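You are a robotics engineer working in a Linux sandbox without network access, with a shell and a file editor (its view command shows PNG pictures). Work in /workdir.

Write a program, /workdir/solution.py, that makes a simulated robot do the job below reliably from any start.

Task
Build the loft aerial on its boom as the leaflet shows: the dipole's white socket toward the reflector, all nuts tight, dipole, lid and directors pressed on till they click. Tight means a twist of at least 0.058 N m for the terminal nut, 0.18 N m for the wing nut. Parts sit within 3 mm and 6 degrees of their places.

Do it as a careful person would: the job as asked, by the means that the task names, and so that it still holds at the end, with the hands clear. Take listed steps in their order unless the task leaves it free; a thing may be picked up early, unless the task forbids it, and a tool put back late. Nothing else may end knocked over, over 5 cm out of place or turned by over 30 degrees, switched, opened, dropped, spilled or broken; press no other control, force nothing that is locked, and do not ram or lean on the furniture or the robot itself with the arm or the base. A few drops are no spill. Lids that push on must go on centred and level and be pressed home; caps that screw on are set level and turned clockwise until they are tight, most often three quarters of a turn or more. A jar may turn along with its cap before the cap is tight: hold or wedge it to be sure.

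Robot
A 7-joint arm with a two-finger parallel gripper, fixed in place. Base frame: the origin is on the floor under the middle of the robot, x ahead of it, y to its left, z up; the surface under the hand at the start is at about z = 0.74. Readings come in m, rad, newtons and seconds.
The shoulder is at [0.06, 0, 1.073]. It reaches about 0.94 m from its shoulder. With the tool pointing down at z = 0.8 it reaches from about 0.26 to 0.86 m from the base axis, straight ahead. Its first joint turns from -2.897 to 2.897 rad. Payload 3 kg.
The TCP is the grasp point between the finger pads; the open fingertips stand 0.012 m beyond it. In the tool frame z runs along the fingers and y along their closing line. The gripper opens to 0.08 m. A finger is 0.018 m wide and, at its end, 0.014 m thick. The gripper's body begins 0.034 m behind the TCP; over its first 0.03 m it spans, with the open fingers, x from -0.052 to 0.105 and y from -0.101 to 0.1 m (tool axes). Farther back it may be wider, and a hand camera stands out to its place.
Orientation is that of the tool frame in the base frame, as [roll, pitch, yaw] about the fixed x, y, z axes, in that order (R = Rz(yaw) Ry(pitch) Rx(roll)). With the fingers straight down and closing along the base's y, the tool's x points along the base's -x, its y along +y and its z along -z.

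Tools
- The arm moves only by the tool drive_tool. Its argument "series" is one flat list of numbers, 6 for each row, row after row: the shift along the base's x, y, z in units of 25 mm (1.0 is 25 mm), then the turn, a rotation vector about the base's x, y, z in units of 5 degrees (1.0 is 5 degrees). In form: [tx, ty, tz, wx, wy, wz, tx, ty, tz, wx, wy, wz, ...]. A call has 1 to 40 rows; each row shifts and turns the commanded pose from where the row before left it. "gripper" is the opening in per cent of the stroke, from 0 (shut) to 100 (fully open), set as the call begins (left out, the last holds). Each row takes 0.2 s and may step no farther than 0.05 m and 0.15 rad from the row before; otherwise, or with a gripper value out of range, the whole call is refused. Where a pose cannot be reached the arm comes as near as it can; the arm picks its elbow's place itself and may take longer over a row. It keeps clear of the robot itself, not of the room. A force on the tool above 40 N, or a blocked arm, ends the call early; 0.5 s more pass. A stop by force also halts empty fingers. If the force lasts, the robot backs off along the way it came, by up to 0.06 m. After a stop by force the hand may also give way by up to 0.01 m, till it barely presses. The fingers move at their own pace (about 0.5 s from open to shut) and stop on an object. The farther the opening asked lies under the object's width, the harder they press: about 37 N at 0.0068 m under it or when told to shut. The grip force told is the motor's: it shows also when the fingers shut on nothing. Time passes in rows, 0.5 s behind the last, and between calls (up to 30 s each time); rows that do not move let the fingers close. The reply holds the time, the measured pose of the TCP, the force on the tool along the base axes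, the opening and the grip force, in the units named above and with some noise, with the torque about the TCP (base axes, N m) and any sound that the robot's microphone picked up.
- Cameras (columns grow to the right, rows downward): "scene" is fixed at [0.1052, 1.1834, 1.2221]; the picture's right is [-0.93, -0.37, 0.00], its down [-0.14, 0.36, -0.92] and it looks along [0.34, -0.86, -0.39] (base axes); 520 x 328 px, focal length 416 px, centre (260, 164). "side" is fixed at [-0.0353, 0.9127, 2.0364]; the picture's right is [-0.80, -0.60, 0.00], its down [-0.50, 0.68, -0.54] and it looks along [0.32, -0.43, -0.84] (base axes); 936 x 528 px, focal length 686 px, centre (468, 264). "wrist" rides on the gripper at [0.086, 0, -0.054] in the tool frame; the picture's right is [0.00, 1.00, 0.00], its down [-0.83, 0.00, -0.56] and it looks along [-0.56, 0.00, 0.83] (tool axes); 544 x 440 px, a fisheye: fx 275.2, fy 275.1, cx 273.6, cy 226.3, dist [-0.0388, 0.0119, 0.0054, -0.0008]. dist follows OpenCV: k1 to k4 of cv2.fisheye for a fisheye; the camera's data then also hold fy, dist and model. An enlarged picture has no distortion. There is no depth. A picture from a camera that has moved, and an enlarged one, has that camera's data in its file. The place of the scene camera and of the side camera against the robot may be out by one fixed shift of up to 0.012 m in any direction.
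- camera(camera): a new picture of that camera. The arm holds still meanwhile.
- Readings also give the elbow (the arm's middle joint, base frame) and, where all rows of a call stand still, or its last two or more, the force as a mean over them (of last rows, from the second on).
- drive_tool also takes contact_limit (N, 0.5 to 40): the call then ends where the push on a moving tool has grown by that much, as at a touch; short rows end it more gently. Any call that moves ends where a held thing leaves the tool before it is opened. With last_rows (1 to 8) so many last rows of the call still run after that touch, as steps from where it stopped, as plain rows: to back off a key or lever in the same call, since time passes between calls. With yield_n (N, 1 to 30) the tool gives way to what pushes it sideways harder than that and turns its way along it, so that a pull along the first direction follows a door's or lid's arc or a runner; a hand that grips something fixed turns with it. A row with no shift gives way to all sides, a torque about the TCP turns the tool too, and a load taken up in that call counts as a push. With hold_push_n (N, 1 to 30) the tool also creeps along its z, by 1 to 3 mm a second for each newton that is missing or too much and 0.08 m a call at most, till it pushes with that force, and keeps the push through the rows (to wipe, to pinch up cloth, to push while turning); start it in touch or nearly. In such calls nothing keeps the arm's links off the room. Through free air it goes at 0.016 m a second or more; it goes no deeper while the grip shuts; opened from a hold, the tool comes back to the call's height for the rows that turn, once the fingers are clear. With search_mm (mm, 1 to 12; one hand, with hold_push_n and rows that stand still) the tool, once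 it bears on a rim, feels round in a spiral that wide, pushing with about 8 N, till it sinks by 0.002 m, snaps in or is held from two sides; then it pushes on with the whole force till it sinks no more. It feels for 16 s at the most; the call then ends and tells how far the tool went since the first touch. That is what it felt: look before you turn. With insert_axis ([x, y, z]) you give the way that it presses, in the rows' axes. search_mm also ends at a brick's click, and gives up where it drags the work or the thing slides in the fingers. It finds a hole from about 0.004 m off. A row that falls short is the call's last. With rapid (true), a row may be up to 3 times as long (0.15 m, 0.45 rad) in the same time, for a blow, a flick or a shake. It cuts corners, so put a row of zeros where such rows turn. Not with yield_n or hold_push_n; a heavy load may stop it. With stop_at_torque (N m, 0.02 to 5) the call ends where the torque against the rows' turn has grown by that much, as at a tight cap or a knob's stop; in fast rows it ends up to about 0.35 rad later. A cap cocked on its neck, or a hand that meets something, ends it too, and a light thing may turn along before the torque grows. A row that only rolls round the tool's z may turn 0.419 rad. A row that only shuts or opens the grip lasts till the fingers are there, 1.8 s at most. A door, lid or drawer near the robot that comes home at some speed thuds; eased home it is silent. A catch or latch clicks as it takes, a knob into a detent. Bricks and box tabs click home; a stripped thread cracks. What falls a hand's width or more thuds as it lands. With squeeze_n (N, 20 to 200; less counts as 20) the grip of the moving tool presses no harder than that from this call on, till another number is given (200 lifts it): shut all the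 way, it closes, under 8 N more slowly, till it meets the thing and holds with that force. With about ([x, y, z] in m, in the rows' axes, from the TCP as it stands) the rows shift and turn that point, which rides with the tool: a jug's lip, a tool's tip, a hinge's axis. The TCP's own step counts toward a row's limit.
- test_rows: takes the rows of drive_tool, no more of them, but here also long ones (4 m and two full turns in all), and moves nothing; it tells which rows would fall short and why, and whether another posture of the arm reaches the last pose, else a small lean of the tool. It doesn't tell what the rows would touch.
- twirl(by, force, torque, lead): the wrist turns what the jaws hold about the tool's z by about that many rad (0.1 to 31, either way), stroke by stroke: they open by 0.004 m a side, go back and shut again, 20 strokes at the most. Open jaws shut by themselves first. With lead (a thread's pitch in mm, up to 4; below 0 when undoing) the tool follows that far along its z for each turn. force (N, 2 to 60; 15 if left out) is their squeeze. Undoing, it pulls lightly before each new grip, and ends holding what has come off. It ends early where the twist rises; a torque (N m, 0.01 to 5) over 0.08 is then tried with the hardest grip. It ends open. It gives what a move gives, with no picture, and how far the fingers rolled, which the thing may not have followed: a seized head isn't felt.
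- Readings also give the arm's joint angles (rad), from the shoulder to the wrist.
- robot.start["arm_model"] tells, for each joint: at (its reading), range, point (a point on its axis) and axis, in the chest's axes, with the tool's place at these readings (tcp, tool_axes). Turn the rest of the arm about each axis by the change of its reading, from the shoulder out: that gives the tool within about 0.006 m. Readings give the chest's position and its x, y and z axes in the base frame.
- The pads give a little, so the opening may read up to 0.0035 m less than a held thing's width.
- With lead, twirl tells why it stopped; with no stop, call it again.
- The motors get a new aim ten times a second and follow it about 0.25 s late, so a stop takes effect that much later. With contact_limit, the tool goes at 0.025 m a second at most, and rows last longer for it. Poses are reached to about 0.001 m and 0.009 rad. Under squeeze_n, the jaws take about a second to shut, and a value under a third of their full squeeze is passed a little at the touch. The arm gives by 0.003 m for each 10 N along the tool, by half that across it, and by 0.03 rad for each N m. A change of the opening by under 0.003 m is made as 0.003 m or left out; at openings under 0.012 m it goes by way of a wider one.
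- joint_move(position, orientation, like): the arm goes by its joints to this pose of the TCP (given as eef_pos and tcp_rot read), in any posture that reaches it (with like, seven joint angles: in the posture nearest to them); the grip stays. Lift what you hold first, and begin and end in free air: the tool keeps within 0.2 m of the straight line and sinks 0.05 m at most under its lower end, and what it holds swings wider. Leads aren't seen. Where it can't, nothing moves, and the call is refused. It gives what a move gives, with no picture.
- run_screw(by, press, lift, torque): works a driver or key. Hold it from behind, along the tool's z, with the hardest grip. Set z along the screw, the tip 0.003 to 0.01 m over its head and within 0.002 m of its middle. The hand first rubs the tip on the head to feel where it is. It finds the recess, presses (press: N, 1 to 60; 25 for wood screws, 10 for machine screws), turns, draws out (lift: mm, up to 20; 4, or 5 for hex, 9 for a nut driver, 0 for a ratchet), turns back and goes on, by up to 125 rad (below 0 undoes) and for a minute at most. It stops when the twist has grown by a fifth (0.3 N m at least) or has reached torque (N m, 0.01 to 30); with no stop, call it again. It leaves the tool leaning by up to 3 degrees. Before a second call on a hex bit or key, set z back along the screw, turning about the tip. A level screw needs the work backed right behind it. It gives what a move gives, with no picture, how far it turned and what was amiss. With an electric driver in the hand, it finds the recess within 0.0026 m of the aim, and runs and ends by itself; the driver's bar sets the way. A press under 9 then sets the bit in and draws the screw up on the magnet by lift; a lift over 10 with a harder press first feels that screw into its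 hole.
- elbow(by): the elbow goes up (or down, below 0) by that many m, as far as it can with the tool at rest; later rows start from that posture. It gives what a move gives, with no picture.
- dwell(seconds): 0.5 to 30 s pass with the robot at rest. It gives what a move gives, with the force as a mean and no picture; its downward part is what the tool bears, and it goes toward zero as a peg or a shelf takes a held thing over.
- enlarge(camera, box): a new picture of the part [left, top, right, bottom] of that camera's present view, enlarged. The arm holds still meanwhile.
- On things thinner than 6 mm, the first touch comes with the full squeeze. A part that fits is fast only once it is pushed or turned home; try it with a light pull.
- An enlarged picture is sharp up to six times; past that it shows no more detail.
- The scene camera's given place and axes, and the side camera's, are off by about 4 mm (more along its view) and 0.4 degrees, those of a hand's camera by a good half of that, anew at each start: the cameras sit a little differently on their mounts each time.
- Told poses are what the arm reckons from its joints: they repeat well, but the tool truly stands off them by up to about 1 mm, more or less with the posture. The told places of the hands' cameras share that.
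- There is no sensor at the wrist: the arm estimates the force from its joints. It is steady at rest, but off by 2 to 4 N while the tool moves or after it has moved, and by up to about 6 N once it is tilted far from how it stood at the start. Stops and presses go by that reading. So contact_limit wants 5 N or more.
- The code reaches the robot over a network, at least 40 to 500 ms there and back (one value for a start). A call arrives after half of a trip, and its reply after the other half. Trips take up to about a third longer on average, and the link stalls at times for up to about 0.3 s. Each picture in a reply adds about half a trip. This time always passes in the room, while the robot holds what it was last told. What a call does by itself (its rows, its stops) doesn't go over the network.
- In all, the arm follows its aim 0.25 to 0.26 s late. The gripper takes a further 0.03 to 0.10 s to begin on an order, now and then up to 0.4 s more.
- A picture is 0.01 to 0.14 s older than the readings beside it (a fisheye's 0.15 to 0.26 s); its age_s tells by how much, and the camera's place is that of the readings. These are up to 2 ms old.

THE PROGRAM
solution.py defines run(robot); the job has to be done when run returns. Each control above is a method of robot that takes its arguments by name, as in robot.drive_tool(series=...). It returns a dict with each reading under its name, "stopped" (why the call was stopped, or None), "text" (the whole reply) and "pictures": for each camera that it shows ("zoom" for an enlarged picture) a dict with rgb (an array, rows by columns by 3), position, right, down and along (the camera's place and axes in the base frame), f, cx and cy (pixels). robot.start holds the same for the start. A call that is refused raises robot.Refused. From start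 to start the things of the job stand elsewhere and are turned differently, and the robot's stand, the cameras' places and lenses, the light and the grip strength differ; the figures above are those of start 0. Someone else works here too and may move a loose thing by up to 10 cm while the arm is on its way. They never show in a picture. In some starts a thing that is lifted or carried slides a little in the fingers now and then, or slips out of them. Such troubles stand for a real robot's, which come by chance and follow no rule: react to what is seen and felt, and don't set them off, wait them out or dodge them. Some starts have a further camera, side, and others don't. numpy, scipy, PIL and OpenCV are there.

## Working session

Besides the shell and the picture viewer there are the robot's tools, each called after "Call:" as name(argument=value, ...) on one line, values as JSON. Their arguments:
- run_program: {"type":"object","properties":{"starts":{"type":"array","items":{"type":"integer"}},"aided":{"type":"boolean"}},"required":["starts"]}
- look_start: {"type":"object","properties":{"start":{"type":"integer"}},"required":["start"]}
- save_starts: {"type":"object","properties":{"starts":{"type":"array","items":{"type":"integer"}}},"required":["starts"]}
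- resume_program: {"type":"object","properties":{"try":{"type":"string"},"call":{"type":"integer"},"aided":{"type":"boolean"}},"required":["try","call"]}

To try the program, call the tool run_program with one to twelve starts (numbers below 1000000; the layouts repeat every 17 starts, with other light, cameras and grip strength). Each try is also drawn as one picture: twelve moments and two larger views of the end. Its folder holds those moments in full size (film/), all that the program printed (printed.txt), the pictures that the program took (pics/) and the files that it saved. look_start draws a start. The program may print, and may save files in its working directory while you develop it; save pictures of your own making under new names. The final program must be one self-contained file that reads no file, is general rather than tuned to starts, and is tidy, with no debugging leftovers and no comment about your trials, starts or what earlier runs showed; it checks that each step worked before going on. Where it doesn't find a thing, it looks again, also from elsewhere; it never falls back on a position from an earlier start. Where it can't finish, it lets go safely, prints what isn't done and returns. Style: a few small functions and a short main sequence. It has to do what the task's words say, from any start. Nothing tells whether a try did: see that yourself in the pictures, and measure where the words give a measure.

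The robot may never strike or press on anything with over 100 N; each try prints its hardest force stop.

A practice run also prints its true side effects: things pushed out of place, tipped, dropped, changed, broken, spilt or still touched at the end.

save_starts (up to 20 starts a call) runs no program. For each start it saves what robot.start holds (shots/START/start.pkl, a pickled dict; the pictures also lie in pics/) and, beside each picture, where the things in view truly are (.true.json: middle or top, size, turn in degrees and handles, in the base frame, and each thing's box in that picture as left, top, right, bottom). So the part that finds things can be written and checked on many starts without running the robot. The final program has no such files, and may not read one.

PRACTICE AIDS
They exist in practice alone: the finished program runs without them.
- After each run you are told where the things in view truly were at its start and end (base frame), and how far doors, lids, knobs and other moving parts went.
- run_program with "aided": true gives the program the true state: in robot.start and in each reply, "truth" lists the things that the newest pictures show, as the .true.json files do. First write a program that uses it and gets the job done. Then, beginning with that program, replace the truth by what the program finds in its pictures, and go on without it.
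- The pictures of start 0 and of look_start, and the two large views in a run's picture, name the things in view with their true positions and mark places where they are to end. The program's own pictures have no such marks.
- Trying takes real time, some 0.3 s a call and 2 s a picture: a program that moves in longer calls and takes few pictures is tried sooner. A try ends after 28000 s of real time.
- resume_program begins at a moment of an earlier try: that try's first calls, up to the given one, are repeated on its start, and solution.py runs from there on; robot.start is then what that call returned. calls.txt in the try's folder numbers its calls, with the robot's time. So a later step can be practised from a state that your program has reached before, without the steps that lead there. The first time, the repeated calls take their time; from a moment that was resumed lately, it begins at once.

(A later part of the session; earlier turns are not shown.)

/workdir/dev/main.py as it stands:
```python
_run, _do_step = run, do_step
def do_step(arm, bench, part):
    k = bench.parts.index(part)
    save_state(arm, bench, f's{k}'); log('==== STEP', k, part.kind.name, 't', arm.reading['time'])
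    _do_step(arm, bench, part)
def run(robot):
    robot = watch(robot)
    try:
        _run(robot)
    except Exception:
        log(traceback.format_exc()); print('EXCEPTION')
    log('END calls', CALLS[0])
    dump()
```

```bash
cd /workdir && cat src/h_handle.py src/i_mount.py src/j_main.py
```

```text
# ---------------------------------------------------------------- looking for parts

SLANTS = ((0, -0.5, 1), (0.45, 0.3, 1), (-0.45, 0.3, 1))


def look_at(arm, bench, spot, reach, distance, side=Z, part=None):
    """A picture of a spot's surroundings, taken from a side given in the boom's axes."""
    room = bench.room()
    travel(arm, room, *viewpoint(arm, room, spot, distance, bench.table[:3, :3] @ side, bench.things(part)))
    return arm.look(spot, reach)


def find_leaflet(arm, bench):
    for side in ((0, -0.5, 1), (-0.4, -0.4, 1), (0.4, -0.4, 1), (0, -0.2, 1)):
        view = look_at(arm, bench, apply(bench.table, (0.2, 0.2, 0.08)), 0.33, 0.55, side)
        if (pose := spot_leaflet(view, bench)) is not None:
            return pose
    raise Trouble("the leaflet was not found")


def overhead_looks(bench):
    return [(apply(bench.table, (x, y, 0)), 0.24, 0.45, Z)
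            for x, y in ((0.55, -0.05), (0.55, 0.17), (0.2, 0.12), (0.2, -0.07), (-0.15, -0.05), (-0.17, 0.17))]


def look_all_round(arm, bench, part, spot):
    """Looks for a part that may lie on or against other things, from all sides of a spot."""
    views = []
    for side in (Z, *SLANTS):
        with contextlib.suppress(NoWay):
            views.append(look_at(arm, bench, np.r_[spot[:2], bench.boom[2, 3]], 0.17, 0.3, side, part))
    if len(views) > 1:
        find_in_space(views, bench, part, spot)
    log('ROUND', len(VIEWS) - 1, part.kind.name, 'LEANS' * part.leans, part.pose is not None and check(part.kind, part.pose))


def survey(arm, bench, wanted, near=None):
    """Looks for the wanted parts: round a spot, over the whole table from above, up on the boom,
    and over the whole table from the sides."""
    def scan(looks):
        for look in looks:
            if any(part.pose is None for part in wanted):
                with contextlib.suppress(NoWay):
                    notice(look_at(arm, bench, *look), bench)
                log('survey', len(VIEWS) - 1, 'missing', [part.kind.name for part in bench.missing()])

    spots = [] if near is None else [near]
    scan([(spot, 0.17, 0.33, side) for spot in spots for side in (Z, *SLANTS)] + overhead_looks(bench))
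    for part, spot in itertools.product(wanted, spots + [apply(bench.boom, (x, 0, 0)) for x in (0.06, 0.33)]):
        if part.pose is None and part.tumbled:
            look_all_round(arm, bench, part, spot)
    scan((apply(bench.table, (x, y, 0)), 0.17, 0.33, side)
         for side in SLANTS for x in (-0.25, -0.02, 0.2, 0.42, 0.65) for y in (-0.08, 0.14))
    for part in wanted:
        part.vain_searches += part.pose is None


def locate(arm, bench, part):
    """Measures a loose part from close by, and looks for it if it is not where it was."""
    kind, alike = part.kind, next(kinds for kinds in LOOK_ALIKES if part.kind in kinds)
    for side in (Z, *SLANTS, Z)[part.tumbled or kind is WING_NUT:]:
        if part.pose is None:
            survey(arm, bench, [part], part.last_spot)
        if part.pose is None:
            break
        if part.leans:
            return
        view = look_at(arm, bench, part.middle, kind.radius + 0.03, 0.17 + kind.radius, side, part)
        found = identify(view, bench, bench.things(part), alike, [kind] if part.tumbled else [], part.middle, 0.02)
        log('locate', len(VIEWS) - 1, kind.name, 'as', found.kind.name, found.sure, 'q', found.quality, 'sight', found.in_sight, 'edges', found.edges, 'moved', np.linalg.norm(apply(found.pose, found.kind.middle) - part.middle) * 1000, 'up', found.pose[2, 2], check(found.kind, found.pose))
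        as_before = found.edges > 0.7 and gap(found.pose, part.pose)[0] < 6 * MM
        good = found.kind is kind and (found.sure or as_before)
        if part.tumbled and not (good and found.edges > 0.75):
            look_all_round(arm, bench, part, part.middle)
        if part.leans:
            return
        if good:
            part.pose, part.glimpsed, part.tumbled = found.pose, False, part.tumbled and not upright(found.pose)
            return
        part.lose(part.middle)
        part.tumbled = True
        notice(view, bench)
    raise Trouble(f"the {kind.name} was not found")


def corners(part, pose):
    return apply(pose, box(*zip(part.shape.low, part.shape.high)))


# ---------------------------------------------------------------- taking and putting down

SLIDES = ([shift(z=z * MM) for z in (0, 4, 8, 12, 16)] + [shift(x=x * MM) for x in (-8, -4, 4, 8)]
          + [turn(Y, angle) for angle in (-12, -6, 6, 12)])


def holding(arm, grasp):
    """Whether the fingers press on something about as wide as the hold."""
    narrowest = 0.3 * MM if grasp.hold.rough else max(0.3 * MM, grasp.hold.width - 5.5 * MM)
    return narrowest < arm.opening < grasp.hold.width + 2 * MM and arm.reading["grip_force"] > 5


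def in_hand(view, part, blockers):
    """The tool's pose in the frame of the part that it holds, as a view shows it, and the share of
    the part's edges that bear this out. The part may have slid."""
    def fitted(slide):
        def pose(values):
            return view.tool @ slide @ nudge(values) @ inv(part.grasp.tool)

        spread = (1.0 * MM, 0.4 * MM, 0.8 * MM, 0.008, 0.01, 0.012)
        values, share = fit(lambda at: [(view, part.shape, pose(at), view.hand() + blockers)], spread, (1.5, 0.8, 0.4, 0.2))
        return inv(pose(values)) @ view.tool, share

    fits = [fitted(slide) for slide in SLIDES]
    held, share = max(fits, key=lambda found: found[1] + 0.1 * (found is fits[0]))
    log('in hand', len(VIEWS) - 1, part.kind.name, share, (inv(held) @ part.grasp.tool)[:3, 3] * 1000, np.degrees(rotvec(inv(held) @ part.grasp.tool)), check(part.kind, view.tool @ inv(held)), [round(f[1], 2) for f in fits] if fits[0][1] < max(f[1] for f in fits) - 0.03 else '')
    return held, share


def approach(arm, bench, part, station, opening):
    """Brings the hand to just above a part, looks at the part once more unless it is hidden from
    there, and corrects the station by what it sees."""
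    bench.in_work, others = part, bench.things(part)
    part.failures.append(station.tool)
    arm.grip(opening)
    travel(arm, bench.room(), station.empty[-1], station.posture)
    view = arm.look(corners(part, part.pose), 0.006)
    if in_view(view, part, others) > 0.5:
        pose, share = refine(view, part.kind, part.pose, others, 2.0, 1.5)
        log('standoff', len(VIEWS) - 1, share, (pose - part.pose)[:3, 3] * 1000, gap(pose, part.pose)[1], check(part.kind, pose))
        if share < 0.42:
            raise Trouble(f"the {part.kind.name} is not where it was")
        change = pose @ inv(part.pose)
        station.follow(np.r_[(change @ station.tool - station.tool)[:2, 3], 0, rotvec(change)[2]])
        part.pose = pose


def level_wings(arm, bench, part, station):
    """Presses both wings of a wing nut down, so that it lies level on their tips."""
    log('LEVEL')
    approach(arm, bench, part, station, 0.017)
    if arm.move(*station.empty[-2::-1], contact_limit=8):
        arm.move(shift(z=-1.5 * MM) @ station.tool, step=0.001, contact_limit=5)
    log('pressed', (arm.tool - station.tool)[:3, 3] * 1000)
    arm.move(*station.empty, contact_limit=12)
    part.pose = on_wing_tips(bench.table, part.pose)


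def take(arm, bench, part, grasp, source):
    """Grips a part and lifts it."""
    approach(arm, bench, part, source, grasp.opening)
    kind, pose = part.kind, part.pose
    if arm.move(*source.empty[-2::-1], contact_limit=8):
        arm.settle(source.tool, contact_limit=8)
    if gap(arm.tool, source.tool)[0] > 2.5 * MM:
        arm.move(*source.empty[1:], contact_limit=12)
        raise Bump(f"the fingers were stopped short of the {kind.name}")
    if not arm.grip(0, squeeze_n=60):
        arm.move(shift(z=MM) @ arm.aim)
        arm.grip(0)
    grasp.tool = inv(pose) @ arm.tool
    log('gripped', arm.opening * 1000, grasp.hold.width * 1000, (arm.tool - source.tool)[:3, 3] * 1000)
    if not holding(arm, grasp):
        let_go(arm, part, grasp, source, pose)
        raise Trouble(f"the grip on the {kind.name} missed")
    part.grasp, part.source = grasp, source
    if not arm.move(*source.laden, step=0.01, contact_limit=12) or not holding(arm, grasp):
        raise Trouble(f"the {kind.name} did not come up with the hand")


def let_go(arm, part, grasp, station, pose):
    arm.grip(grasp.opening)
    part.pose, part.grasp = pose, None
    back = inv(station.tool) @ arm.tool
    arm.move(*(T @ back for T in station.empty[1:]), contact_limit=12)


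def carry(arm, bench, part, goal, posture):
    """Takes a part that has just been lifted away from the table's edge, and then to a goal."""
    room, load = bench.room(part), (part.shape, inv(part.grasp.tool))
    inward = off_the_edge(arm.kinematics, room, part.source, [(hand_shape(round(arm.opening / MM)), np.eye(4)), load])
    if inward is part.source.laden[-1] or arm.move(inward, step=0.02):
        travel(arm, room, goal, posture, [load])
    if arm.reading["stopped"] or not holding(arm, part.grasp):
        raise Trouble(f"the {part.kind.name} has left the fingers")


def lower(arm, station):
    """Lowers what the hand holds to a station at the table, and tells how far short of it it stopped."""
    if arm.move(*station.laden[-2::-1], contact_limit=8):
        arm.move(station.tool, step=0.002, contact_limit=6)
    log('down', (arm.tool - station.tool)[:3, 3] * 1000)
    return gap(arm.tool, station.tool)[0]


def slid_onto_table(arm, bench, part):
    """Whether the camera shows the held part standing on the table, lower in the fingers than it was."""
    view = arm.look(corners(part, arm.tool @ inv(part.grasp.tool)), 0.02)
    held, share = in_hand(view, part, bench.things(part))
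    return share > 0.5 and bench.room(part).over_table(part.shape, arm.tool @ inv(held)) < 5 * MM


def prepare(arm, bench, part):
    """Makes one move toward the part's standing upright where it can be taken for mounting."""
    if station := plan_levelling(arm.kinematics, bench.room(part), part):
        return level_wings(arm, bench, part, station)
    moved, plan = plan_progress(arm.kinematics, bench, part)
    if moved is not part:
        locate(arm, bench, moved)
        plan = plan_preparation(arm.kinematics, bench, moved, part)
    if not plan:
        part.failures.clear()
        raise Trouble(f"the hand cannot get at the {part.kind.name}")
    grasp, source, target, settled = plan
    log('PREP', moved.kind.name, 'hold', 'rough' if grasp.hold.rough else moved.kind.holds.index(grasp.hold), 'twist', grasp.hold.twist, 'margin', grasp.margin, 'lean', np.degrees(np.arcsin(-source.tool[2, 0])), np.degrees(np.arcsin(-target.tool[2, 0])), 'to', apply(inv(bench.table), settled[:3, 3])[:2], 'tilt', np.degrees(np.arccos(np.clip([moved.pose[2, 2], settled[2, 2]], -1, 1))).round())
    take(arm, bench, moved, grasp, source)
    carry(arm, bench, moved, target.laden[-1], target.posture)
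    early = bool(lower(arm, target) > (0.025 if moved.leans or grasp.hold.rough else 0.005))
    if early and not slid_onto_table(arm, bench, moved):
        raise Bump(f"the {moved.kind.name} touched down early")
    let_go(arm, moved, grasp, target, settled)
    moved.failures.clear()
    moved.tumbled, moved.leans, moved.glimpsed = moved.tumbled or early or grasp.hold.rough, False, True
    if moved is not part:
        locate(arm, bench, moved)


def recover(arm, bench, bumped):
    """Gets the hand free and empty after trouble, and looks for the part that was in work; after a
    bump, at all the others too. If the hand still holds the part, it first goes back to where it was taken."""
    part = bench.in_work
    if part.grasp and arm.opening > 0.3 * MM:
        arm.move(raised(arm.aim, min(arm.aim[2, 3] + 0.04, bench.boom[2, 3] + 0.08)), contact_limit=15)
        travel(arm, bench.room(part), part.source.laden[-1], part.source.posture, [(part.shape, inv(part.grasp.tool))])
        lower(arm, part.source)
        let_go(arm, part, part.grasp, part.source, part.pose)
    if part.pose is not None:
        part.lose(np.r_[arm.tool[:2, 3], bench.table[2, 3]] if part.grasp else part.middle)
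    part.tumbled = True
    arm.move(shift(z=0.04) @ arm.aim, contact_limit=15)
    for look in overhead_looks(bench) * bumped:
        notice(look_at(arm, bench, *look), bench)
    survey(arm, bench, [other for other in bench.missing() if other is part or not other.vain_searches], part.last_spot)


# ---------------------------------------------------------------- mounting

def seat_offset(view, bench, part):
    """How far sideways the boom and what is on it appear from where they are reckoned to be."""
    fixed = [(BOOM, bench.boom)] + [(other.shape, other.pose) for other in bench.parts if other.mounted]
    front = view.hand() + [(part.shape, view.tool @ inv(part.grasp.tool))]

    def scene(values):
        things = [(shape, shift(*values) @ T) for shape, T in fixed]
        return [(view, *thing, front + [other for other in things if other is not thing]) for thing in things]

    values, share = fit(scene, (1.0 * MM, 1.0 * MM, 0.8 * MM), (1.5, 0.8, 0.4, 0.2))
    log('seat', share, values @ view.tool[:3, :3] * 1000)
    return shift(*values[:2])


def line_up(arm, bench, part, seat, posture):
    """Carries the part to above its seat, measures both there and lines them up. Returns the seat's pose."""
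    room = bench.room(part)
    clear = next((z for z in np.arange(0.01, 0.08, 0.002) if room.around(part.shape, shift(z=z) @ seat) > 0.006), 0.08)
    carry(arm, bench, part, shift(z=clear + 0.01) @ seat @ part.grasp.tool, posture)
    stretch = [seat[:3, 3] + 0.055 * s * bench.boom[:3, 0] for s in SIDES]
    body = np.clip(corners(part, arm.tool @ inv(part.grasp.tool)), seat[:3, 3] - 0.06, seat[:3, 3] + 0.09)
    view = arm.look(np.vstack([stretch, body]), 0.004)
    held, share = in_hand(view, part, bench.things(part))
    distance, angle = gap(held, part.grasp.tool)
    if share < 0.45 or distance > 4.5 * MM or angle > 3:
        raise Trouble(f"the {part.kind.name} has shifted in the fingers")
    part.grasp.tool = held
    seat = seat_offset(view, bench, part) @ seat
    for z in sorted({clear - 0.003, min(clear - 0.003, 0.015)}, reverse=True):
        if not arm.settle(shift(z=z) @ seat @ held, inv(held)[:3, 3], contact_limit=8):
            break
    return seat


def height(arm, part, seat):
    log('   where', (inv(seat) @ arm.tool @ inv(part.grasp.tool))[:3, 3] * 1000)
    return (arm.tool @ inv(part.grasp.tool) - seat)[2, 3]


def feel_in(arm, push):
    arm.drive([], rest=5, hold_push_n=push, search_mm=3)


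def lower_home(arm, part, seat):
    """Lets a part down over its studs."""
    for _ in range(5):
        arm.move(shift(z=-height(arm, part, seat) - 3 * MM) @ arm.aim, step=0.003, contact_limit=6)
        if height(arm, part, seat) < 5.5 * MM:
            return
        feel_in(arm, 10)
    raise Trouble(f"the {part.kind.name} does not go over its stud")


def press_on(arm, part, seat):
    """Presses a part on till it clicks or, with no click heard, withstands a light pull."""
    snaps = arm.snaps
    for push in (25, 30, 30):
        feel_in(arm, push)
        left = height(arm, part, seat)
        if left < 8 * MM and arm.snaps > snaps:
            return
        if left < 2.5 * MM and not arm.move(shift(z=0.008) @ arm.aim, step=0.001, contact_limit=8):
            return
    raise Trouble(f"the {part.kind.name} did not click")


def set_on_thread(arm, part, seat):
    feel_in(arm, 6)
    if not 2.5 * MM < height(arm, part, seat) < 9.6 * MM:
        raise Trouble(f"the {part.kind.name} missed its stud")


def rolled(T, degrees, step):
    return [T @ turn(Z, angle) for angle in np.linspace(0, degrees, int(abs(degrees) / step) + 2)[1:]]


def stroke(arm, end):
    """Rolls the hand on to an end pose. True if the nut stops it twice at the same place."""
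    def left():
        return (heading(arm.aim[:3, 0]) - heading(end[:3, 0]) + 60) % 360 - 60

    stopped_at = np.inf
    while not arm.drive(rolled(end @ turn(Z, -left()), left(), 5.5), stop_at_torque=0.45):
        log('   torque stop at', left())
        gained, stopped_at = stopped_at - left(), left()
        arm.drive(rolled(arm.aim, -12, 5))
        if gained < 12:
            return True
    return False


def screw_on_wing_nut(arm, part, seat):
    """Starts the nut in the grip, then turns it by its wings with half-open fingers, stroke by stroke."""
    set_on_thread(arm, part, seat)
    arm.drive(rolled(arm.aim, min(200, np.degrees(arm.kinematics.high[6] - 0.35 - arm.joints[6])), 12), hold_push_n=4)
    end = pointing_down(apply(seat, (0, 0, 0.019)), heading(-arm.tool[:3, 0]))
    arm.grip(0.02)
    part.grasp, part.pose, back = None, seat, 180
    for count in range(24):
        above = shift(z=0.022) @ end
        left = (heading(arm.aim[:3, 0]) - heading(end[:3, 0]) + 60) % 360 - 60
        arm.drive(between(arm.aim, above @ turn(Z, -left), 0.012) + rolled(above @ turn(Z, -left), left - back, 22))
        if not arm.move(end @ turn(Z, -back), step=0.01, contact_limit=8):
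            back = 40 + (back - 100) % 180
        elif stroke(arm, end):
            log('   tight after', count + 1)
            return
        else:
            back = 220
    raise Trouble("the wing nut did not come tight")


def screw_on_terminal_nut(arm, part, seat):
    """Twirls the nut down till the twist stops it twice at the same place or, with the fingers
    slipping at the end of its thread, three times running."""
    set_on_thread(arm, part, seat)
    part.grasp, part.pose, turned, stops = None, seat, 0.0, 0
    for _ in range(9):
        reading = arm.call("twirl", by=20, force=20, torque=0.08, lead=0.65 * (turned < 42))
        roll = abs(float(re.search(r"fingers rolled: (\S+)", reading["text"])[1]))
        turned, stops = turned + roll, (stops + 1) * ("twist" in (reading["stopped"] or ""))
        if (stops and roll < 0.3) or (stops > 2 and turned > 42):
            arm.call("twirl", by=0.5, force=20, torque=0.11)
            return
    raise Trouble("the terminal nut did not come tight")


FASTENERS = {REFLECTOR: lower_home, BOARD: lower_home, WING_NUT: screw_on_wing_nut, TERMINAL_NUT: screw_on_terminal_nut}


def release(arm, bench, part):
    """Opens the fingers as far as there is room, if they are still shut, and lifts the hand."""
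    if part.grasp:
        width, room = round(part.grasp.hold.width / MM), bench.room(part)
        openings = [w for w in (width + 12, width + 8) if w <= 80 and room.around(hand_shape(w), arm.tool) > 1.5 * MM]
        arm.grip((openings + [width + 4])[0] * MM)
    part.grasp, above = None, shift(z=0.045) @ arm.aim
    if not any(arm.move(above, step=0.01, contact_limit=12) for _ in range(3)):
        raise Trouble(f"the fingers are caught on the {part.kind.name}")


def seated(view, bench, part):
    """Whether the view shows the part on its seat."""
    kind, blockers = part.kind, view.hand() + bench.things(part)
    spread = (1.5 * MM,) * 3 + (0.02, 0.02, 1.0 if kind is WING_NUT else 0.02)
    values, share = fit(lambda at: [(view, part.shape, about_middle(kind, part.pose, at), blockers)], spread, (1.5, 0.8, 0.4, 0.3))
    log('seated', len(VIEWS) - 1, kind.name, share, values[:3] * 1000, np.degrees(values[3:]), check(kind, part.pose))
    return share > 0.5 and np.linalg.norm(values[:3]) < 3 * MM and np.linalg.norm(values[3:5]) < np.radians(4)


def inspect(arm, bench, part):
    """Makes sure of a mounted part from where the hand is, or else from other sides."""
    if not seated(arm.look(corners(part, part.pose)), bench, part):
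        views = (look_at(arm, bench, part.middle, part.kind.radius + 0.01, 0.15 + part.kind.radius, side, part)
                 for side in ((0.4, -0.7, 1), (0.7, 0.3, 1), Z))
        if not any(seated(view, bench, part) for view in views):
            raise Trouble(f"the {part.kind.name} is not on its seat")


def mount(arm, bench, part, grasp, source, seat, posture):
    log('MOUNT', part.kind.name, 'hold', part.kind.holds.index(grasp.hold), 'margin', grasp.margin, 'q7', posture[6])
    take(arm, bench, part, grasp, source)
    seat = line_up(arm, bench, part, seat, posture)
    FASTENERS.get(part.kind, press_on)(arm, part, seat)
    release(arm, bench, part)
    part.pose, part.mounted = bench.seat(part), True
    if part.kind is WING_NUT:
        part.pose = part.pose @ turn(Z, heading(arm.tool[:3, 0]) - heading(bench.boom[:3, 0]) + 30)
    inspect(arm, bench, part)


# ---------------------------------------------------------------- the job

def advance(arm, bench, part):
    """Mounts the part if it stands ready, else makes one move toward that."""
    locate(arm, bench, part)
    room = bench.room(part)
    for margin in () if part.leans else MARGINS:
        if plan := plan_mount(arm.kinematics, bench, room, part, part.pose, margin):
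            return mount(arm, bench, part, *plan)
    return prepare(arm, bench, part)


def rescue(arm, bench, part):
    """Moves a part out of the way of what is yet to be mounted."""
    locate(arm, bench, part)
    if not stays_in_reach(arm.kinematics, bench, part):
        prepare(arm, bench, part)


def attempt(action, arm, bench, part):
    bench.in_work = part
    try:
        action(arm, bench, part)
    except Trouble as trouble:
        print(f"Starting again: {trouble}.")
        log('TROUBLE', trouble)
        for _ in range(3):
            with contextlib.suppress(Trouble):
                return recover(arm, bench, isinstance(trouble, Bump))


def do_step(arm, bench, part):
    for later in bench.parts[bench.parts.index(part) + 1:]:
        for _ in range(4):
            if later.pose is not None and (later.glimpsed or not stays_in_reach(arm.kinematics, bench, later)):
                attempt(rescue, arm, bench, later)
    for _ in range(20):
        attempt(advance, arm, bench, part)
        if part.mounted:
            return
        if part.vain_searches > 2:
            break
    raise Trouble(f"the {part.kind.name} could not be mounted")


def look_round(arm):
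    """Finds the boom, the leaflet and the parts."""
    bench = Bench(find_boom(arm))
    calibrate(arm, bench)
    bench.leaflet = find_leaflet(arm, bench)
    survey(arm, bench, bench.parts)
    return bench


def withdraw(arm):
    """Sets down whatever the hand still holds, and takes the hand clear of the work."""
    if arm.opening > 0.3 * MM and arm.reading["grip_force"] > 5:
        arm.move(shift(z=TABLE_Z - arm.aim[2, 3]) @ arm.aim, step=0.01, contact_limit=6)
        arm.grip(arm.opening + 0.008)
    arm.move(raised(arm.aim, TABLE_Z + 0.25), contact_limit=15)


def run(robot):
    arm, done = Arm(robot), 0
    try:
        bench = look_round(arm)
        for part in bench.parts:
            do_step(arm, bench, part)
            done += 1
        print("The aerial is built.")
    except Trouble as trouble:
        print(f"Stopped: {trouble}. Not mounted: {', '.join(kind.name for kind, _ in STEPS[done:])}.")
    with contextlib.suppress(Trouble):
        withdraw(arm)
```

```bash
cd /workdir && dev/build.sh dev/log.py dev/main.py dev/inject2.py && cat dev/brief.sh && cat dev/calls.sh && cat dev/tools.py && cat dev/state.py && ls runs | tail -3
```

```text
2021 solution.py
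#!/bin/bash
# brief.sh RUN : the log without calls, numbers shortened
grep -v '^   >' /workdir/runs/*$1*/log.txt | grep -vE "   try|   hyp|   roll|SWING|STATE" | sed -E 's/([0-9]\.[0-9]{2})[0-9]+/\1/g; s/ director//g; s/terminal nut/tnut/g; s/matching //g; s/true d //' | cut -c1-${2:-170}
#!/bin/bash
# calls.sh RUN FROM TO : log lines, shortened
sed -n "$2,$3p" /workdir/runs/*$1*/log.txt | grep -vE "   try|   hyp|   roll" | sed -E "s/'stops so far: [0-9]+, the hardest at [0-9]+ N',? ?//; s/\[\]//; s/drive_tool //; s/'series': //; s/\(the readings are from after the stop\); the commanded pose is now the measured one//g; s/\['stopped.*//; s/'contact_limit'/cl/; s/'//g" | cut -c1-${4:-230}
import sys,pickle,glob,json,time
sys.path.insert(0,'/workdir/dev')
from mont import mont
for _f in sorted(glob.glob('/workdir/src/[a-y]_*.py')): exec(compile(open(_f).read(),_f,'exec'))
np.set_printoptions(precision=4,suppress=True,linewidth=160)
def toolpose(p,r):
    T=shift(*p); T[:3,:3]=Rotation.from_euler('xyz',r).as_matrix(); return T
def load(run):
    S=pickle.load(open(f'/workdir/runs/{run}/shots.pkl','rb'))
    V=[]
    for s in S:
        v=View(s['pic'],toolpose(s['pos'],s['rot']),s.get('w',0.08)); v.tag=s['tag']; v.truth=s.get('truth'); V.append(v)
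    return V
def mkview(s):
    T=s['told']
    v=View(dict(rgb=cv2.imdecode(s['rgb'],1),f=s['f'],cx=s['centre'][0]+.5,cy=s['centre'][1]+.5,position=T[:3,3],right=T[:3,0],down=T[:3,1],along=T[:3,2]),s['tool'],s['opening'],s.get('tc'))
    v.camera=s['camera']; v.tag=s['tag']; return v
class Lazy:
    def __init__(s,raw): s.raw=raw; s.c={}
    def __len__(s): return len(s.raw)
    def __getitem__(s,i):
        if isinstance(i,slice): return [s[k] for k in range(*i.indices(len(s)))]
        if i not in s.c: s.c[i]=mkview(s.raw[i])
        return s.c[i]
def undump(run):
    D=pickle.load(open(glob.glob(f'/workdir/runs/{run}*/dump.pkl')[0] if not run.startswith('/') else run+'/dump.pkl','rb'))
    D['views']=Lazy(D['views']); return D
def truth(n):
    d={}
    for f in glob.glob(f'/workdir/shots/{n%17}/pics/*.true.json'):
        for x in json.load(open(f))['things']: d[(x['name'],tuple(x['centre']))]=x
    return list(d.values())
def draw(view,items,k=1,gamma=0.75):
    im=cv2.resize((255*(view.rgb/255.)**gamma).astype('u1'),None,fx=k,fy=k,interpolation=cv2.INTER_CUBIC)
    for shape,T,bl in items:
        idx=outline(view,shape,T,bl,5000)
        for p in (view.project(apply(T,shape.points[idx]))+0.5)*k-0.5:
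            cv2.circle(im,(int(p[0]*16),int(p[1]*16)),9,(255,0,255),-1,cv2.LINE_AA,4)
    return im
def data(n):
    D=undump(f'01[0-2]_start{n}'); D['boom'],C=pickle.load(open(f'/workdir/tmp/cal{n}.pkl','rb'))
    tc=np.median([mkview(s).middle_colour for s in D['views'].raw[D['n0']:D['n0']+6]],0)
    for s in D['views'].raw: s['camera']=s['told']@C; s['tc']=tc
    return D

KIND={'long director':LONG,'medium director':MEDIUM,'short director':SHORT,'matching board':BOARD,'terminal nut':TERMINAL_NUT,'wing nut':WING_NUT,'junction lid':LID,'folded dipole':DIPOLE,'reflector screen':REFLECTOR,'aerial leaflet':SHEET}
def err(kind,T,x):
    d=(apply(T,kind.middle)-x['centre'])*1000
    tilt=np.degrees(np.arccos(np.clip(T[2,2],-1,1)))
    return d,tilt
LOGGED=[]
def log(*a): LOGGED.append(a)
def check(*a): return ''
exec(open('/workdir/dev/tools.py').read())
class FakeArm:
    pass
def state(run,k):
    S=pickle.load(open(glob.glob(f'/workdir/runs/{run}*/state_s{k}.pkl')[0],'rb'))
    kin=Kinematics.__new__(Kinematics); kin.__dict__.update(S['kin'])
    b=Bench(S['boom']); b.leaflet=S['leaflet']
    for p,(T,m) in zip(b.parts,S['parts']): p.pose,p.mounted=T,m
    return kin,b,S
def plot(b,extra=(),k=700):
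    im=np.full((int(0.75*k),int(1.4*k),3),255,'u1')
    P=lambda p:(np.c_[p[:,0]+0.5,0.5-p[:,1]]*k)
    for (s,T),c in [(t,(60,60,60)) for t in b.things()[:1]]+[(t,(200,200,200)) for t in b.things()[1:2]]+[(t,(30,30,220)) for t in b.things()[2:]]+[(t,(220,30,30)) for t in extra]:
        for so in s.solids: cv2.polylines(im,[cv2.convexHull(P(apply(inv(b.table)@T,so)).astype('i4'))],True,c)
    r=P(apply(inv(b.table),[(0.06,0,0)]))[0].astype(int)
    for R in (0.8,0.9): cv2.circle(im,tuple(r.tolist()),int(R*k),(0,160,0))
    return im
037_start250
037_start251
037_start252
```

Call:
run_program(starts=[253,254,255,256], aided=true)

```text
start 253: the program ran to its end; ended at 1526 s after 710 calls; force stops 0; side effects: none; picture: runs/038_start253/film.png
truly, at the start (base frame, m): matching board middle [0.66, 0.248, 0.747], turned -177.0 degrees; reflector screen middle [0.496, 0.706, 0.785], turned -79.0 degrees; long director middle [0.541, -0.131, 0.754], turned -5.0 degrees; long director middle [0.879, -0.109, 0.75], turned -159.0 degrees; medium director middle [0.408, -0.118, 0.75], turned 11.0 degrees; medium director middle [0.749, -0.192, 0.75], turned -147.0 degrees; short director middle [0.481, -0.087, 0.75], turned 175.0 degrees; short director middle [0.734, -0.024, 0.754], turned -1.0 degrees; short director middle [0.645, 0.06, 0.75], turned 127.0 degrees; folded dipole middle [0.667, 0.49, 0.758], turned 147.0 degrees; terminal nut middle [0.492, 0.035, 0.747], turned 96.0 degrees; terminal nut middle [0.598, -0.109, 0.747], turned 160.0 degrees; junction lid middle [0.527, 0.178, 0.755], turned 22.0 degrees; wing nut middle [0.437, 0.398, 0.747], turned -22.0 degrees
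truly, at the end (base frame, m): matching board middle [0.57, 0.386, 0.843], turned 90.0 degrees; reflector screen middle [0.57, 0.478, 0.825], turned -90.0 degrees; long director middle [0.541, -0.131, 0.754], turned -5.0 degrees; long director middle [0.879, -0.109, 0.75], turned -159.0 degrees; medium director middle [0.408, -0.118, 0.75], turned 11.0 degrees; medium director middle [0.749, -0.192, 0.75], turned -147.0 degrees; short director middle [0.481, -0.087, 0.75], turned 175.0 degrees; short director middle [0.734, -0.024, 0.754], turned -1.0 degrees; short director middle [0.633, -0.271, 0.75], turned -89.0 degrees; folded dipole middle [0.57, 0.392, 0.826], turned -90.0 degrees; terminal nut middle [0.492, 0.035, 0.747], turned 96.0 degrees; terminal nut middle [0.598, -0.109, 0.747], turned 160.0 degrees; junction lid middle [0.595, 0.327, 0.755], turned 155.0 degrees; wing nut middle [0.437, 0.398, 0.747], turned -22.0 degrees; aerial leaflet middle [0.896, 0.306, 0.873], turned -84.0 degrees
Starting again: INJECTED drop of dipole.
Starting again: INJECTED drop of lid.
Starting again: the lid touched down early.
Starting again: INJECTED drop of matching board.
Starting again: INJECTED drop of blue director.
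Starting again: INJECTED drop of reflector.
Starting again: the hand cannot get at the lid.
Starting again: the hand cannot get at the lid.
Starting again: the hand cannot get at the lid.
Starting again: the hand cannot get at the lid.
Starting again: the hand cannot get at the lid.
Starting again: the hand cannot get at the lid.
Starting again: the hand cannot get at the lid.
Starting again: the hand cannot get at the lid.
Starting again: the hand cannot get at the lid.
Starting again: the hand cannot get at the lid.
Starting again: the hand cannot get at the lid.
Starting again: the hand cannot get at the lid.
Starting again: the hand cannot get at the lid.
Starting again: the hand cannot get at the lid.
Starting again: the hand cannot get at the lid.
Starting again: the hand cannot get at the lid.
Starting again: the hand cannot get at the lid.
Starting again: the hand cannot get at the lid.
Starting again: the hand cannot get at the lid.
Starting again: the hand cannot get at the lid.
Starting again: the hand cannot get at the lid.
Starting again: the hand cannot get at the lid.
Starting again: the hand cannot get at the lid.
Starting again: the hand cannot get at the lid.
Starting again: the hand cannot get at the lid.
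Starting again: the hand cannot get at the lid.
Starting again: the hand cannot get at the lid.
Stopped: the lid could not be mounted. Not mounted: lid, red director, red director, yellow director, yellow director, blue director, blue director, blue director.

start 254: the program ran to its end; ended at 11416 s after 4291 calls; force stops 0; side effects: none; picture: runs/038_start254/film.png
truly, at the start (base frame, m): matching board middle [0.469, 0.365, 0.747], turned 56.0 degrees; reflector screen middle [0.451, 0.73, 0.785], turned 94.0 degrees; long director middle [0.396, -0.098, 0.754], turned -10.0 degrees; long director middle [0.65, -0.082, 0.75], turned -80.0 degrees; medium director middle [0.466, -0.183, 0.75], turned -175.0 degrees; medium director middle [0.489, 0.046, 0.75], turned -174.0 degrees; short director middle [0.354, 0.295, 0.75], turned 109.0 degrees; short director middle [0.57, 0.12, 0.75], turned -7.0 degrees; short director middle [0.285, -0.133, 0.75], turned -96.0 degrees; folded dipole middle [0.469, 0.591, 0.758], turned -85.0 degrees; terminal nut middle [0.276, 0.037, 0.747], turned -79.0 degrees; terminal nut middle [0.368, 0.16, 0.747], turned 170.0 degrees; junction lid middle [0.476, 0.277, 0.755], turned -74.0 degrees; wing nut middle [0.252, 0.385, 0.747], turned 32.0 degrees
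truly, at the end (base frame, m): matching board middle [0.584, -0.011, 0.747], turned 103.0 degrees; reflector screen middle [0.451, 0.73, 0.785], turned 94.0 degrees; long director middle [0.394, -0.116, 0.754], turned -3.0 degrees; long director middle [0.65, -0.082, 0.75], turned -80.0 degrees; medium director middle [0.466, -0.183, 0.75], turned -175.0 degrees; medium director middle [0.503, 0.03, 0.75], turned 116.0 degrees; short director middle [0.562, -0.21, 0.754], turned 146.0 degrees; short director middle [0.576, 0.112, 0.75], turned 37.0 degrees; short director middle [0.239, 0.678, 0.75], turned -77.0 degrees; folded dipole middle [0.469, 0.592, 0.758], turned -84.0 degrees; terminal nut middle [0.32, -0.254, 0.747], turned -49.0 degrees; terminal nut middle [0.504, -0.093, 0.747], turned 50.0 degrees; junction lid middle [0.466, 0.54, 0.771], turned 6.0 degrees; wing nut middle [0.252, 0.385, 0.747], turned 32.0 degrees; capacitor carton middle [0.34, 0.912, 0.755], turned -87.0 degrees; fuse carton middle [0.265, 0.915, 0.751], turned -87.0 degrees
Starting again: INJECTED drop of matching board.
Starting again: the terminal nut is not where it was.
Starting again: INJECTED drop of lid.
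Starting again: the hand cannot get at the lid.
Starting again: the grip on the lid missed.
Starting again: the lid is not where it was.
Starting again: INJECTED drop of blue director.
Starting again: INJECTED drop of blue director.
Starting again: a move fell short (out of reach).
Starting again: a move fell short (out of reach).
Starting again: a move fell short (out of reach).
Starting again: a move fell short (out of reach).
Starting again: the blue director was not found.
Starting again: the reflector was not found.
Starting again: the reflector was not found.
Starting again: the reflector was not found.
Starting again: the reflector was not found.
Starting again: the reflector was not found.
Starting again: the reflector was not found.
Starting again: the reflector was not found.
Starting again: the reflector was not found.
Starting again: the reflector was not found.
Starting again: the reflector was not found.
Starting again: the reflector was not found.
Starting again: the reflector was not found.
Starting again: the reflector was not found.
Starting again: the reflector was not found.
Starting again: the reflector was not found.
Starting again: the reflector was not found.
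Starting again: the reflector was not found.
Starting again: the reflector was not found.
Starting again: the reflector was not found.
Starting again: the reflector was not found.
Stopped: the reflector could not be mounted. Not mounted: reflector, wing nut, dipole, matching board, terminal nut, terminal nut, lid, red director, red director, yellow director, yellow director, blue director, blue director, blue director.

start 255: the program ran to its end; ended at 3127 s after 1348 calls; force stops 0; side effects: none; picture: runs/038_start255/film.png
truly, at the start (base frame, m): matching board middle [0.544, 0.032, 0.747], turned -45.0 degrees; reflector screen middle [0.462, 0.713, 0.785], turned -107.0 degrees; long director middle [0.391, -0.052, 0.75], turned -16.0 degrees; long director middle [0.733, 0.018, 0.75], turned -90.0 degrees; medium director middle [0.249, -0.042, 0.75], turned 173.0 degrees; medium director middle [0.459, -0.124, 0.754], turned 1.0 degrees; short director middle [0.302, -0.142, 0.754], turned -3.0 degrees; short director middle [0.607, -0.085, 0.754], turned -7.0 degrees; short director middle [0.317, 0.117, 0.75], turned 36.0 degrees; folded dipole middle [0.399, 0.481, 0.758], turned -28.0 degrees; terminal nut middle [0.5, 0.134, 0.747], turned 5.0 degrees; terminal nut middle [0.459, 0.262, 0.747], turned 123.0 degrees; junction lid middle [0.312, 0.272, 0.755], turned -29.0 degrees; wing nut middle [0.534, 0.407, 0.747], turned -113.0 degrees
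truly, at the end (base frame, m): matching board middle [0.544, 0.032, 0.747], turned -45.0 degrees; reflector screen middle [0.42, 0.478, 0.825], turned -90.0 degrees; long director middle [0.41, -0.169, 0.75], turned -142.0 degrees; long director middle [0.733, 0.018, 0.75], turned -90.0 degrees; medium director middle [0.385, 0.59, 0.75], turned -60.0 degrees; medium director middle [0.458, -0.124, 0.754], turned -1.0 degrees; short director middle [0.302, -0.142, 0.754], turned -3.0 degrees; short director middle [0.607, -0.085, 0.754], turned -7.0 degrees; short director middle [0.266, 0.31, 0.75], turned -164.0 degrees; folded dipole middle [0.496, -0.144, 0.755], turned -6.0 degrees; terminal nut middle [0.5, 0.134, 0.747], turned 5.0 degrees; terminal nut middle [0.383, -0.208, 0.747], turned 50.0 degrees; junction lid middle [0.646, -0.232, 0.755], turned 173.0 degrees; wing nut middle [0.324, 0.629, 0.746], turned -113.0 degrees
Starting again: INJECTED drop of dipole.
Starting again: INJECTED drop of lid.
Starting again: INJECTED drop of red director.
Starting again: INJECTED drop of yellow director.
Starting again: INJECTED drop of reflector.
Starting again: the reflector was not found.
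Stopped: the dipole could not be mounted. Not mounted: dipole, matching board, terminal nut, terminal nut, lid, red director, red director, yellow director, yellow director, blue director, blue director, blue director.

start 256: the program ran to its end; ended at 3582 s after 1688 calls; force stops 2, the hardest at 41 N; side effects: none; picture: runs/038_start256/film.png
truly, at the start (base frame, m): matching board middle [0.354, 0.511, 0.747], turned -43.0 degrees; reflector screen middle [0.107, 0.833, 0.785], turned 136.0 degrees; long director middle [0.54, 0.386, 0.75], turned 156.0 degrees; long director middle [0.695, 0.308, 0.754], turned 51.0 degrees; medium director middle [0.559, 0.245, 0.75], turned -46.0 degrees; medium director middle [0.702, 0.45, 0.75], turned -142.0 degrees; short director middle [0.468, 0.114, 0.754], turned 60.0 degrees; short director middle [0.63, 0.173, 0.75], turned 62.0 degrees; short director middle [0.295, 0.388, 0.75], turned -90.0 degrees; folded dipole middle [0.166, 0.715, 0.758], turned 126.0 degrees; terminal nut middle [0.378, 0.212, 0.747], turned -96.0 degrees; terminal nut middle [0.289, 0.267, 0.747], turned 10.0 degrees; junction lid middle [0.289, 0.61, 0.755], turned -176.0 degrees; wing nut middle [0.101, 0.451, 0.747], turned 52.0 degrees
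truly, at the end (base frame, m): matching board middle [0.326, 0.518, 0.747], turned -143.0 degrees; reflector screen middle [0.17, 0.636, 0.825], turned -45.0 degrees; long director middle [-0.017, 0.688, 0.754], turned 119.0 degrees; long director middle [0.695, 0.308, 0.754], turned 51.0 degrees; medium director middle [0.559, 0.245, 0.75], turned -46.0 degrees; medium director middle [0.702, 0.45, 0.75], turned -142.0 degrees; short director middle [0.468, 0.114, 0.754], turned 60.0 degrees; short director middle [0.63, 0.173, 0.75], turned 62.0 degrees; short director middle [0.591, 0.108, 0.75], turned -126.0 degrees; folded dipole middle [0.232, 0.574, 0.826], turned -45.0 degrees; terminal nut middle [0.378, 0.212, 0.747], turned -96.0 degrees; terminal nut middle [0.289, 0.267, 0.747], turned 10.0 degrees; junction lid middle [0.284, 0.62, 0.755], turned 174.0 degrees; wing nut middle [0.101, 0.451, 0.747], turned 52.0 degrees; aerial leaflet middle [0.524, 0.723, 0.873], turned -45.0 degrees
here it was.
Starting again: a move fell short (stopped in row 2: the force on the tool passed its limit at 40 N (the readings are from after the stop)).
Starting again: a move fell short (out of reach).
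Starting again: the red director is not where it was.
Starting again: INJECTED drop of red director.
Starting again: INJECTED drop of reflector.
Starting again: a move fell short (stopped in row 2: the force on the tool passed its limit at 41 N (the readings are from after the stop)).
Starting again: the fingers were stopped short of the matching board.
Starting again: the fingers were stopped short of the matching board.
Starting again: the fingers were stopped short of the matching board.
Starting again: the hand cannot get at the lid.
Starting again: the lid was not found.
Starting again: the fingers were stopped short of the matching board.
Starting again: the hand cannot get at the lid.
Starting again: the hand cannot get at the dipole.
Starting again: the hand cannot get at the dipole.
Starting again: the hand cannot get at the dipole.
Starting again: the hand cannot get at the dipole.
Starting again: the hand cannot get at the dipole.
Starting again: the hand cannot get at the matching board.
Starting again: the hand cannot get at the matching board.
Starting again: the hand cannot get at the matching board.
Starting again: the hand cannot get at the matching board.
Starting again: the hand cannot get at the matching board.
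Starting again: the hand cannot get at the matching board.
Starting again: the hand cannot get at the matching board.
Starting again: the hand cannot get at the matching board.
Starting again: the hand cannot get at the matching board.
Starting again: the hand cannot get at the matching board.
Starting again: the hand cannot get at the matching board.
Starting again: the hand cannot get at the matching board.
Starting again: the hand cannot get at the matching board.
Starting again: the hand cannot get at the matching board.
Starting again: the hand cannot get at the matching board.
Starting again: the hand cannot get at the matching board.
Starting again: the hand cannot get at the matching board.
Starting again: the hand cannot get at the matching board.
Starting again: the hand cannot get at the matching board.
Stopped: the matching board could not be mounted. Not mounted: matching board, terminal nut, terminal nut, lid, red director, red director, yellow director, yellow director, blue director, blue director, blue director.
```

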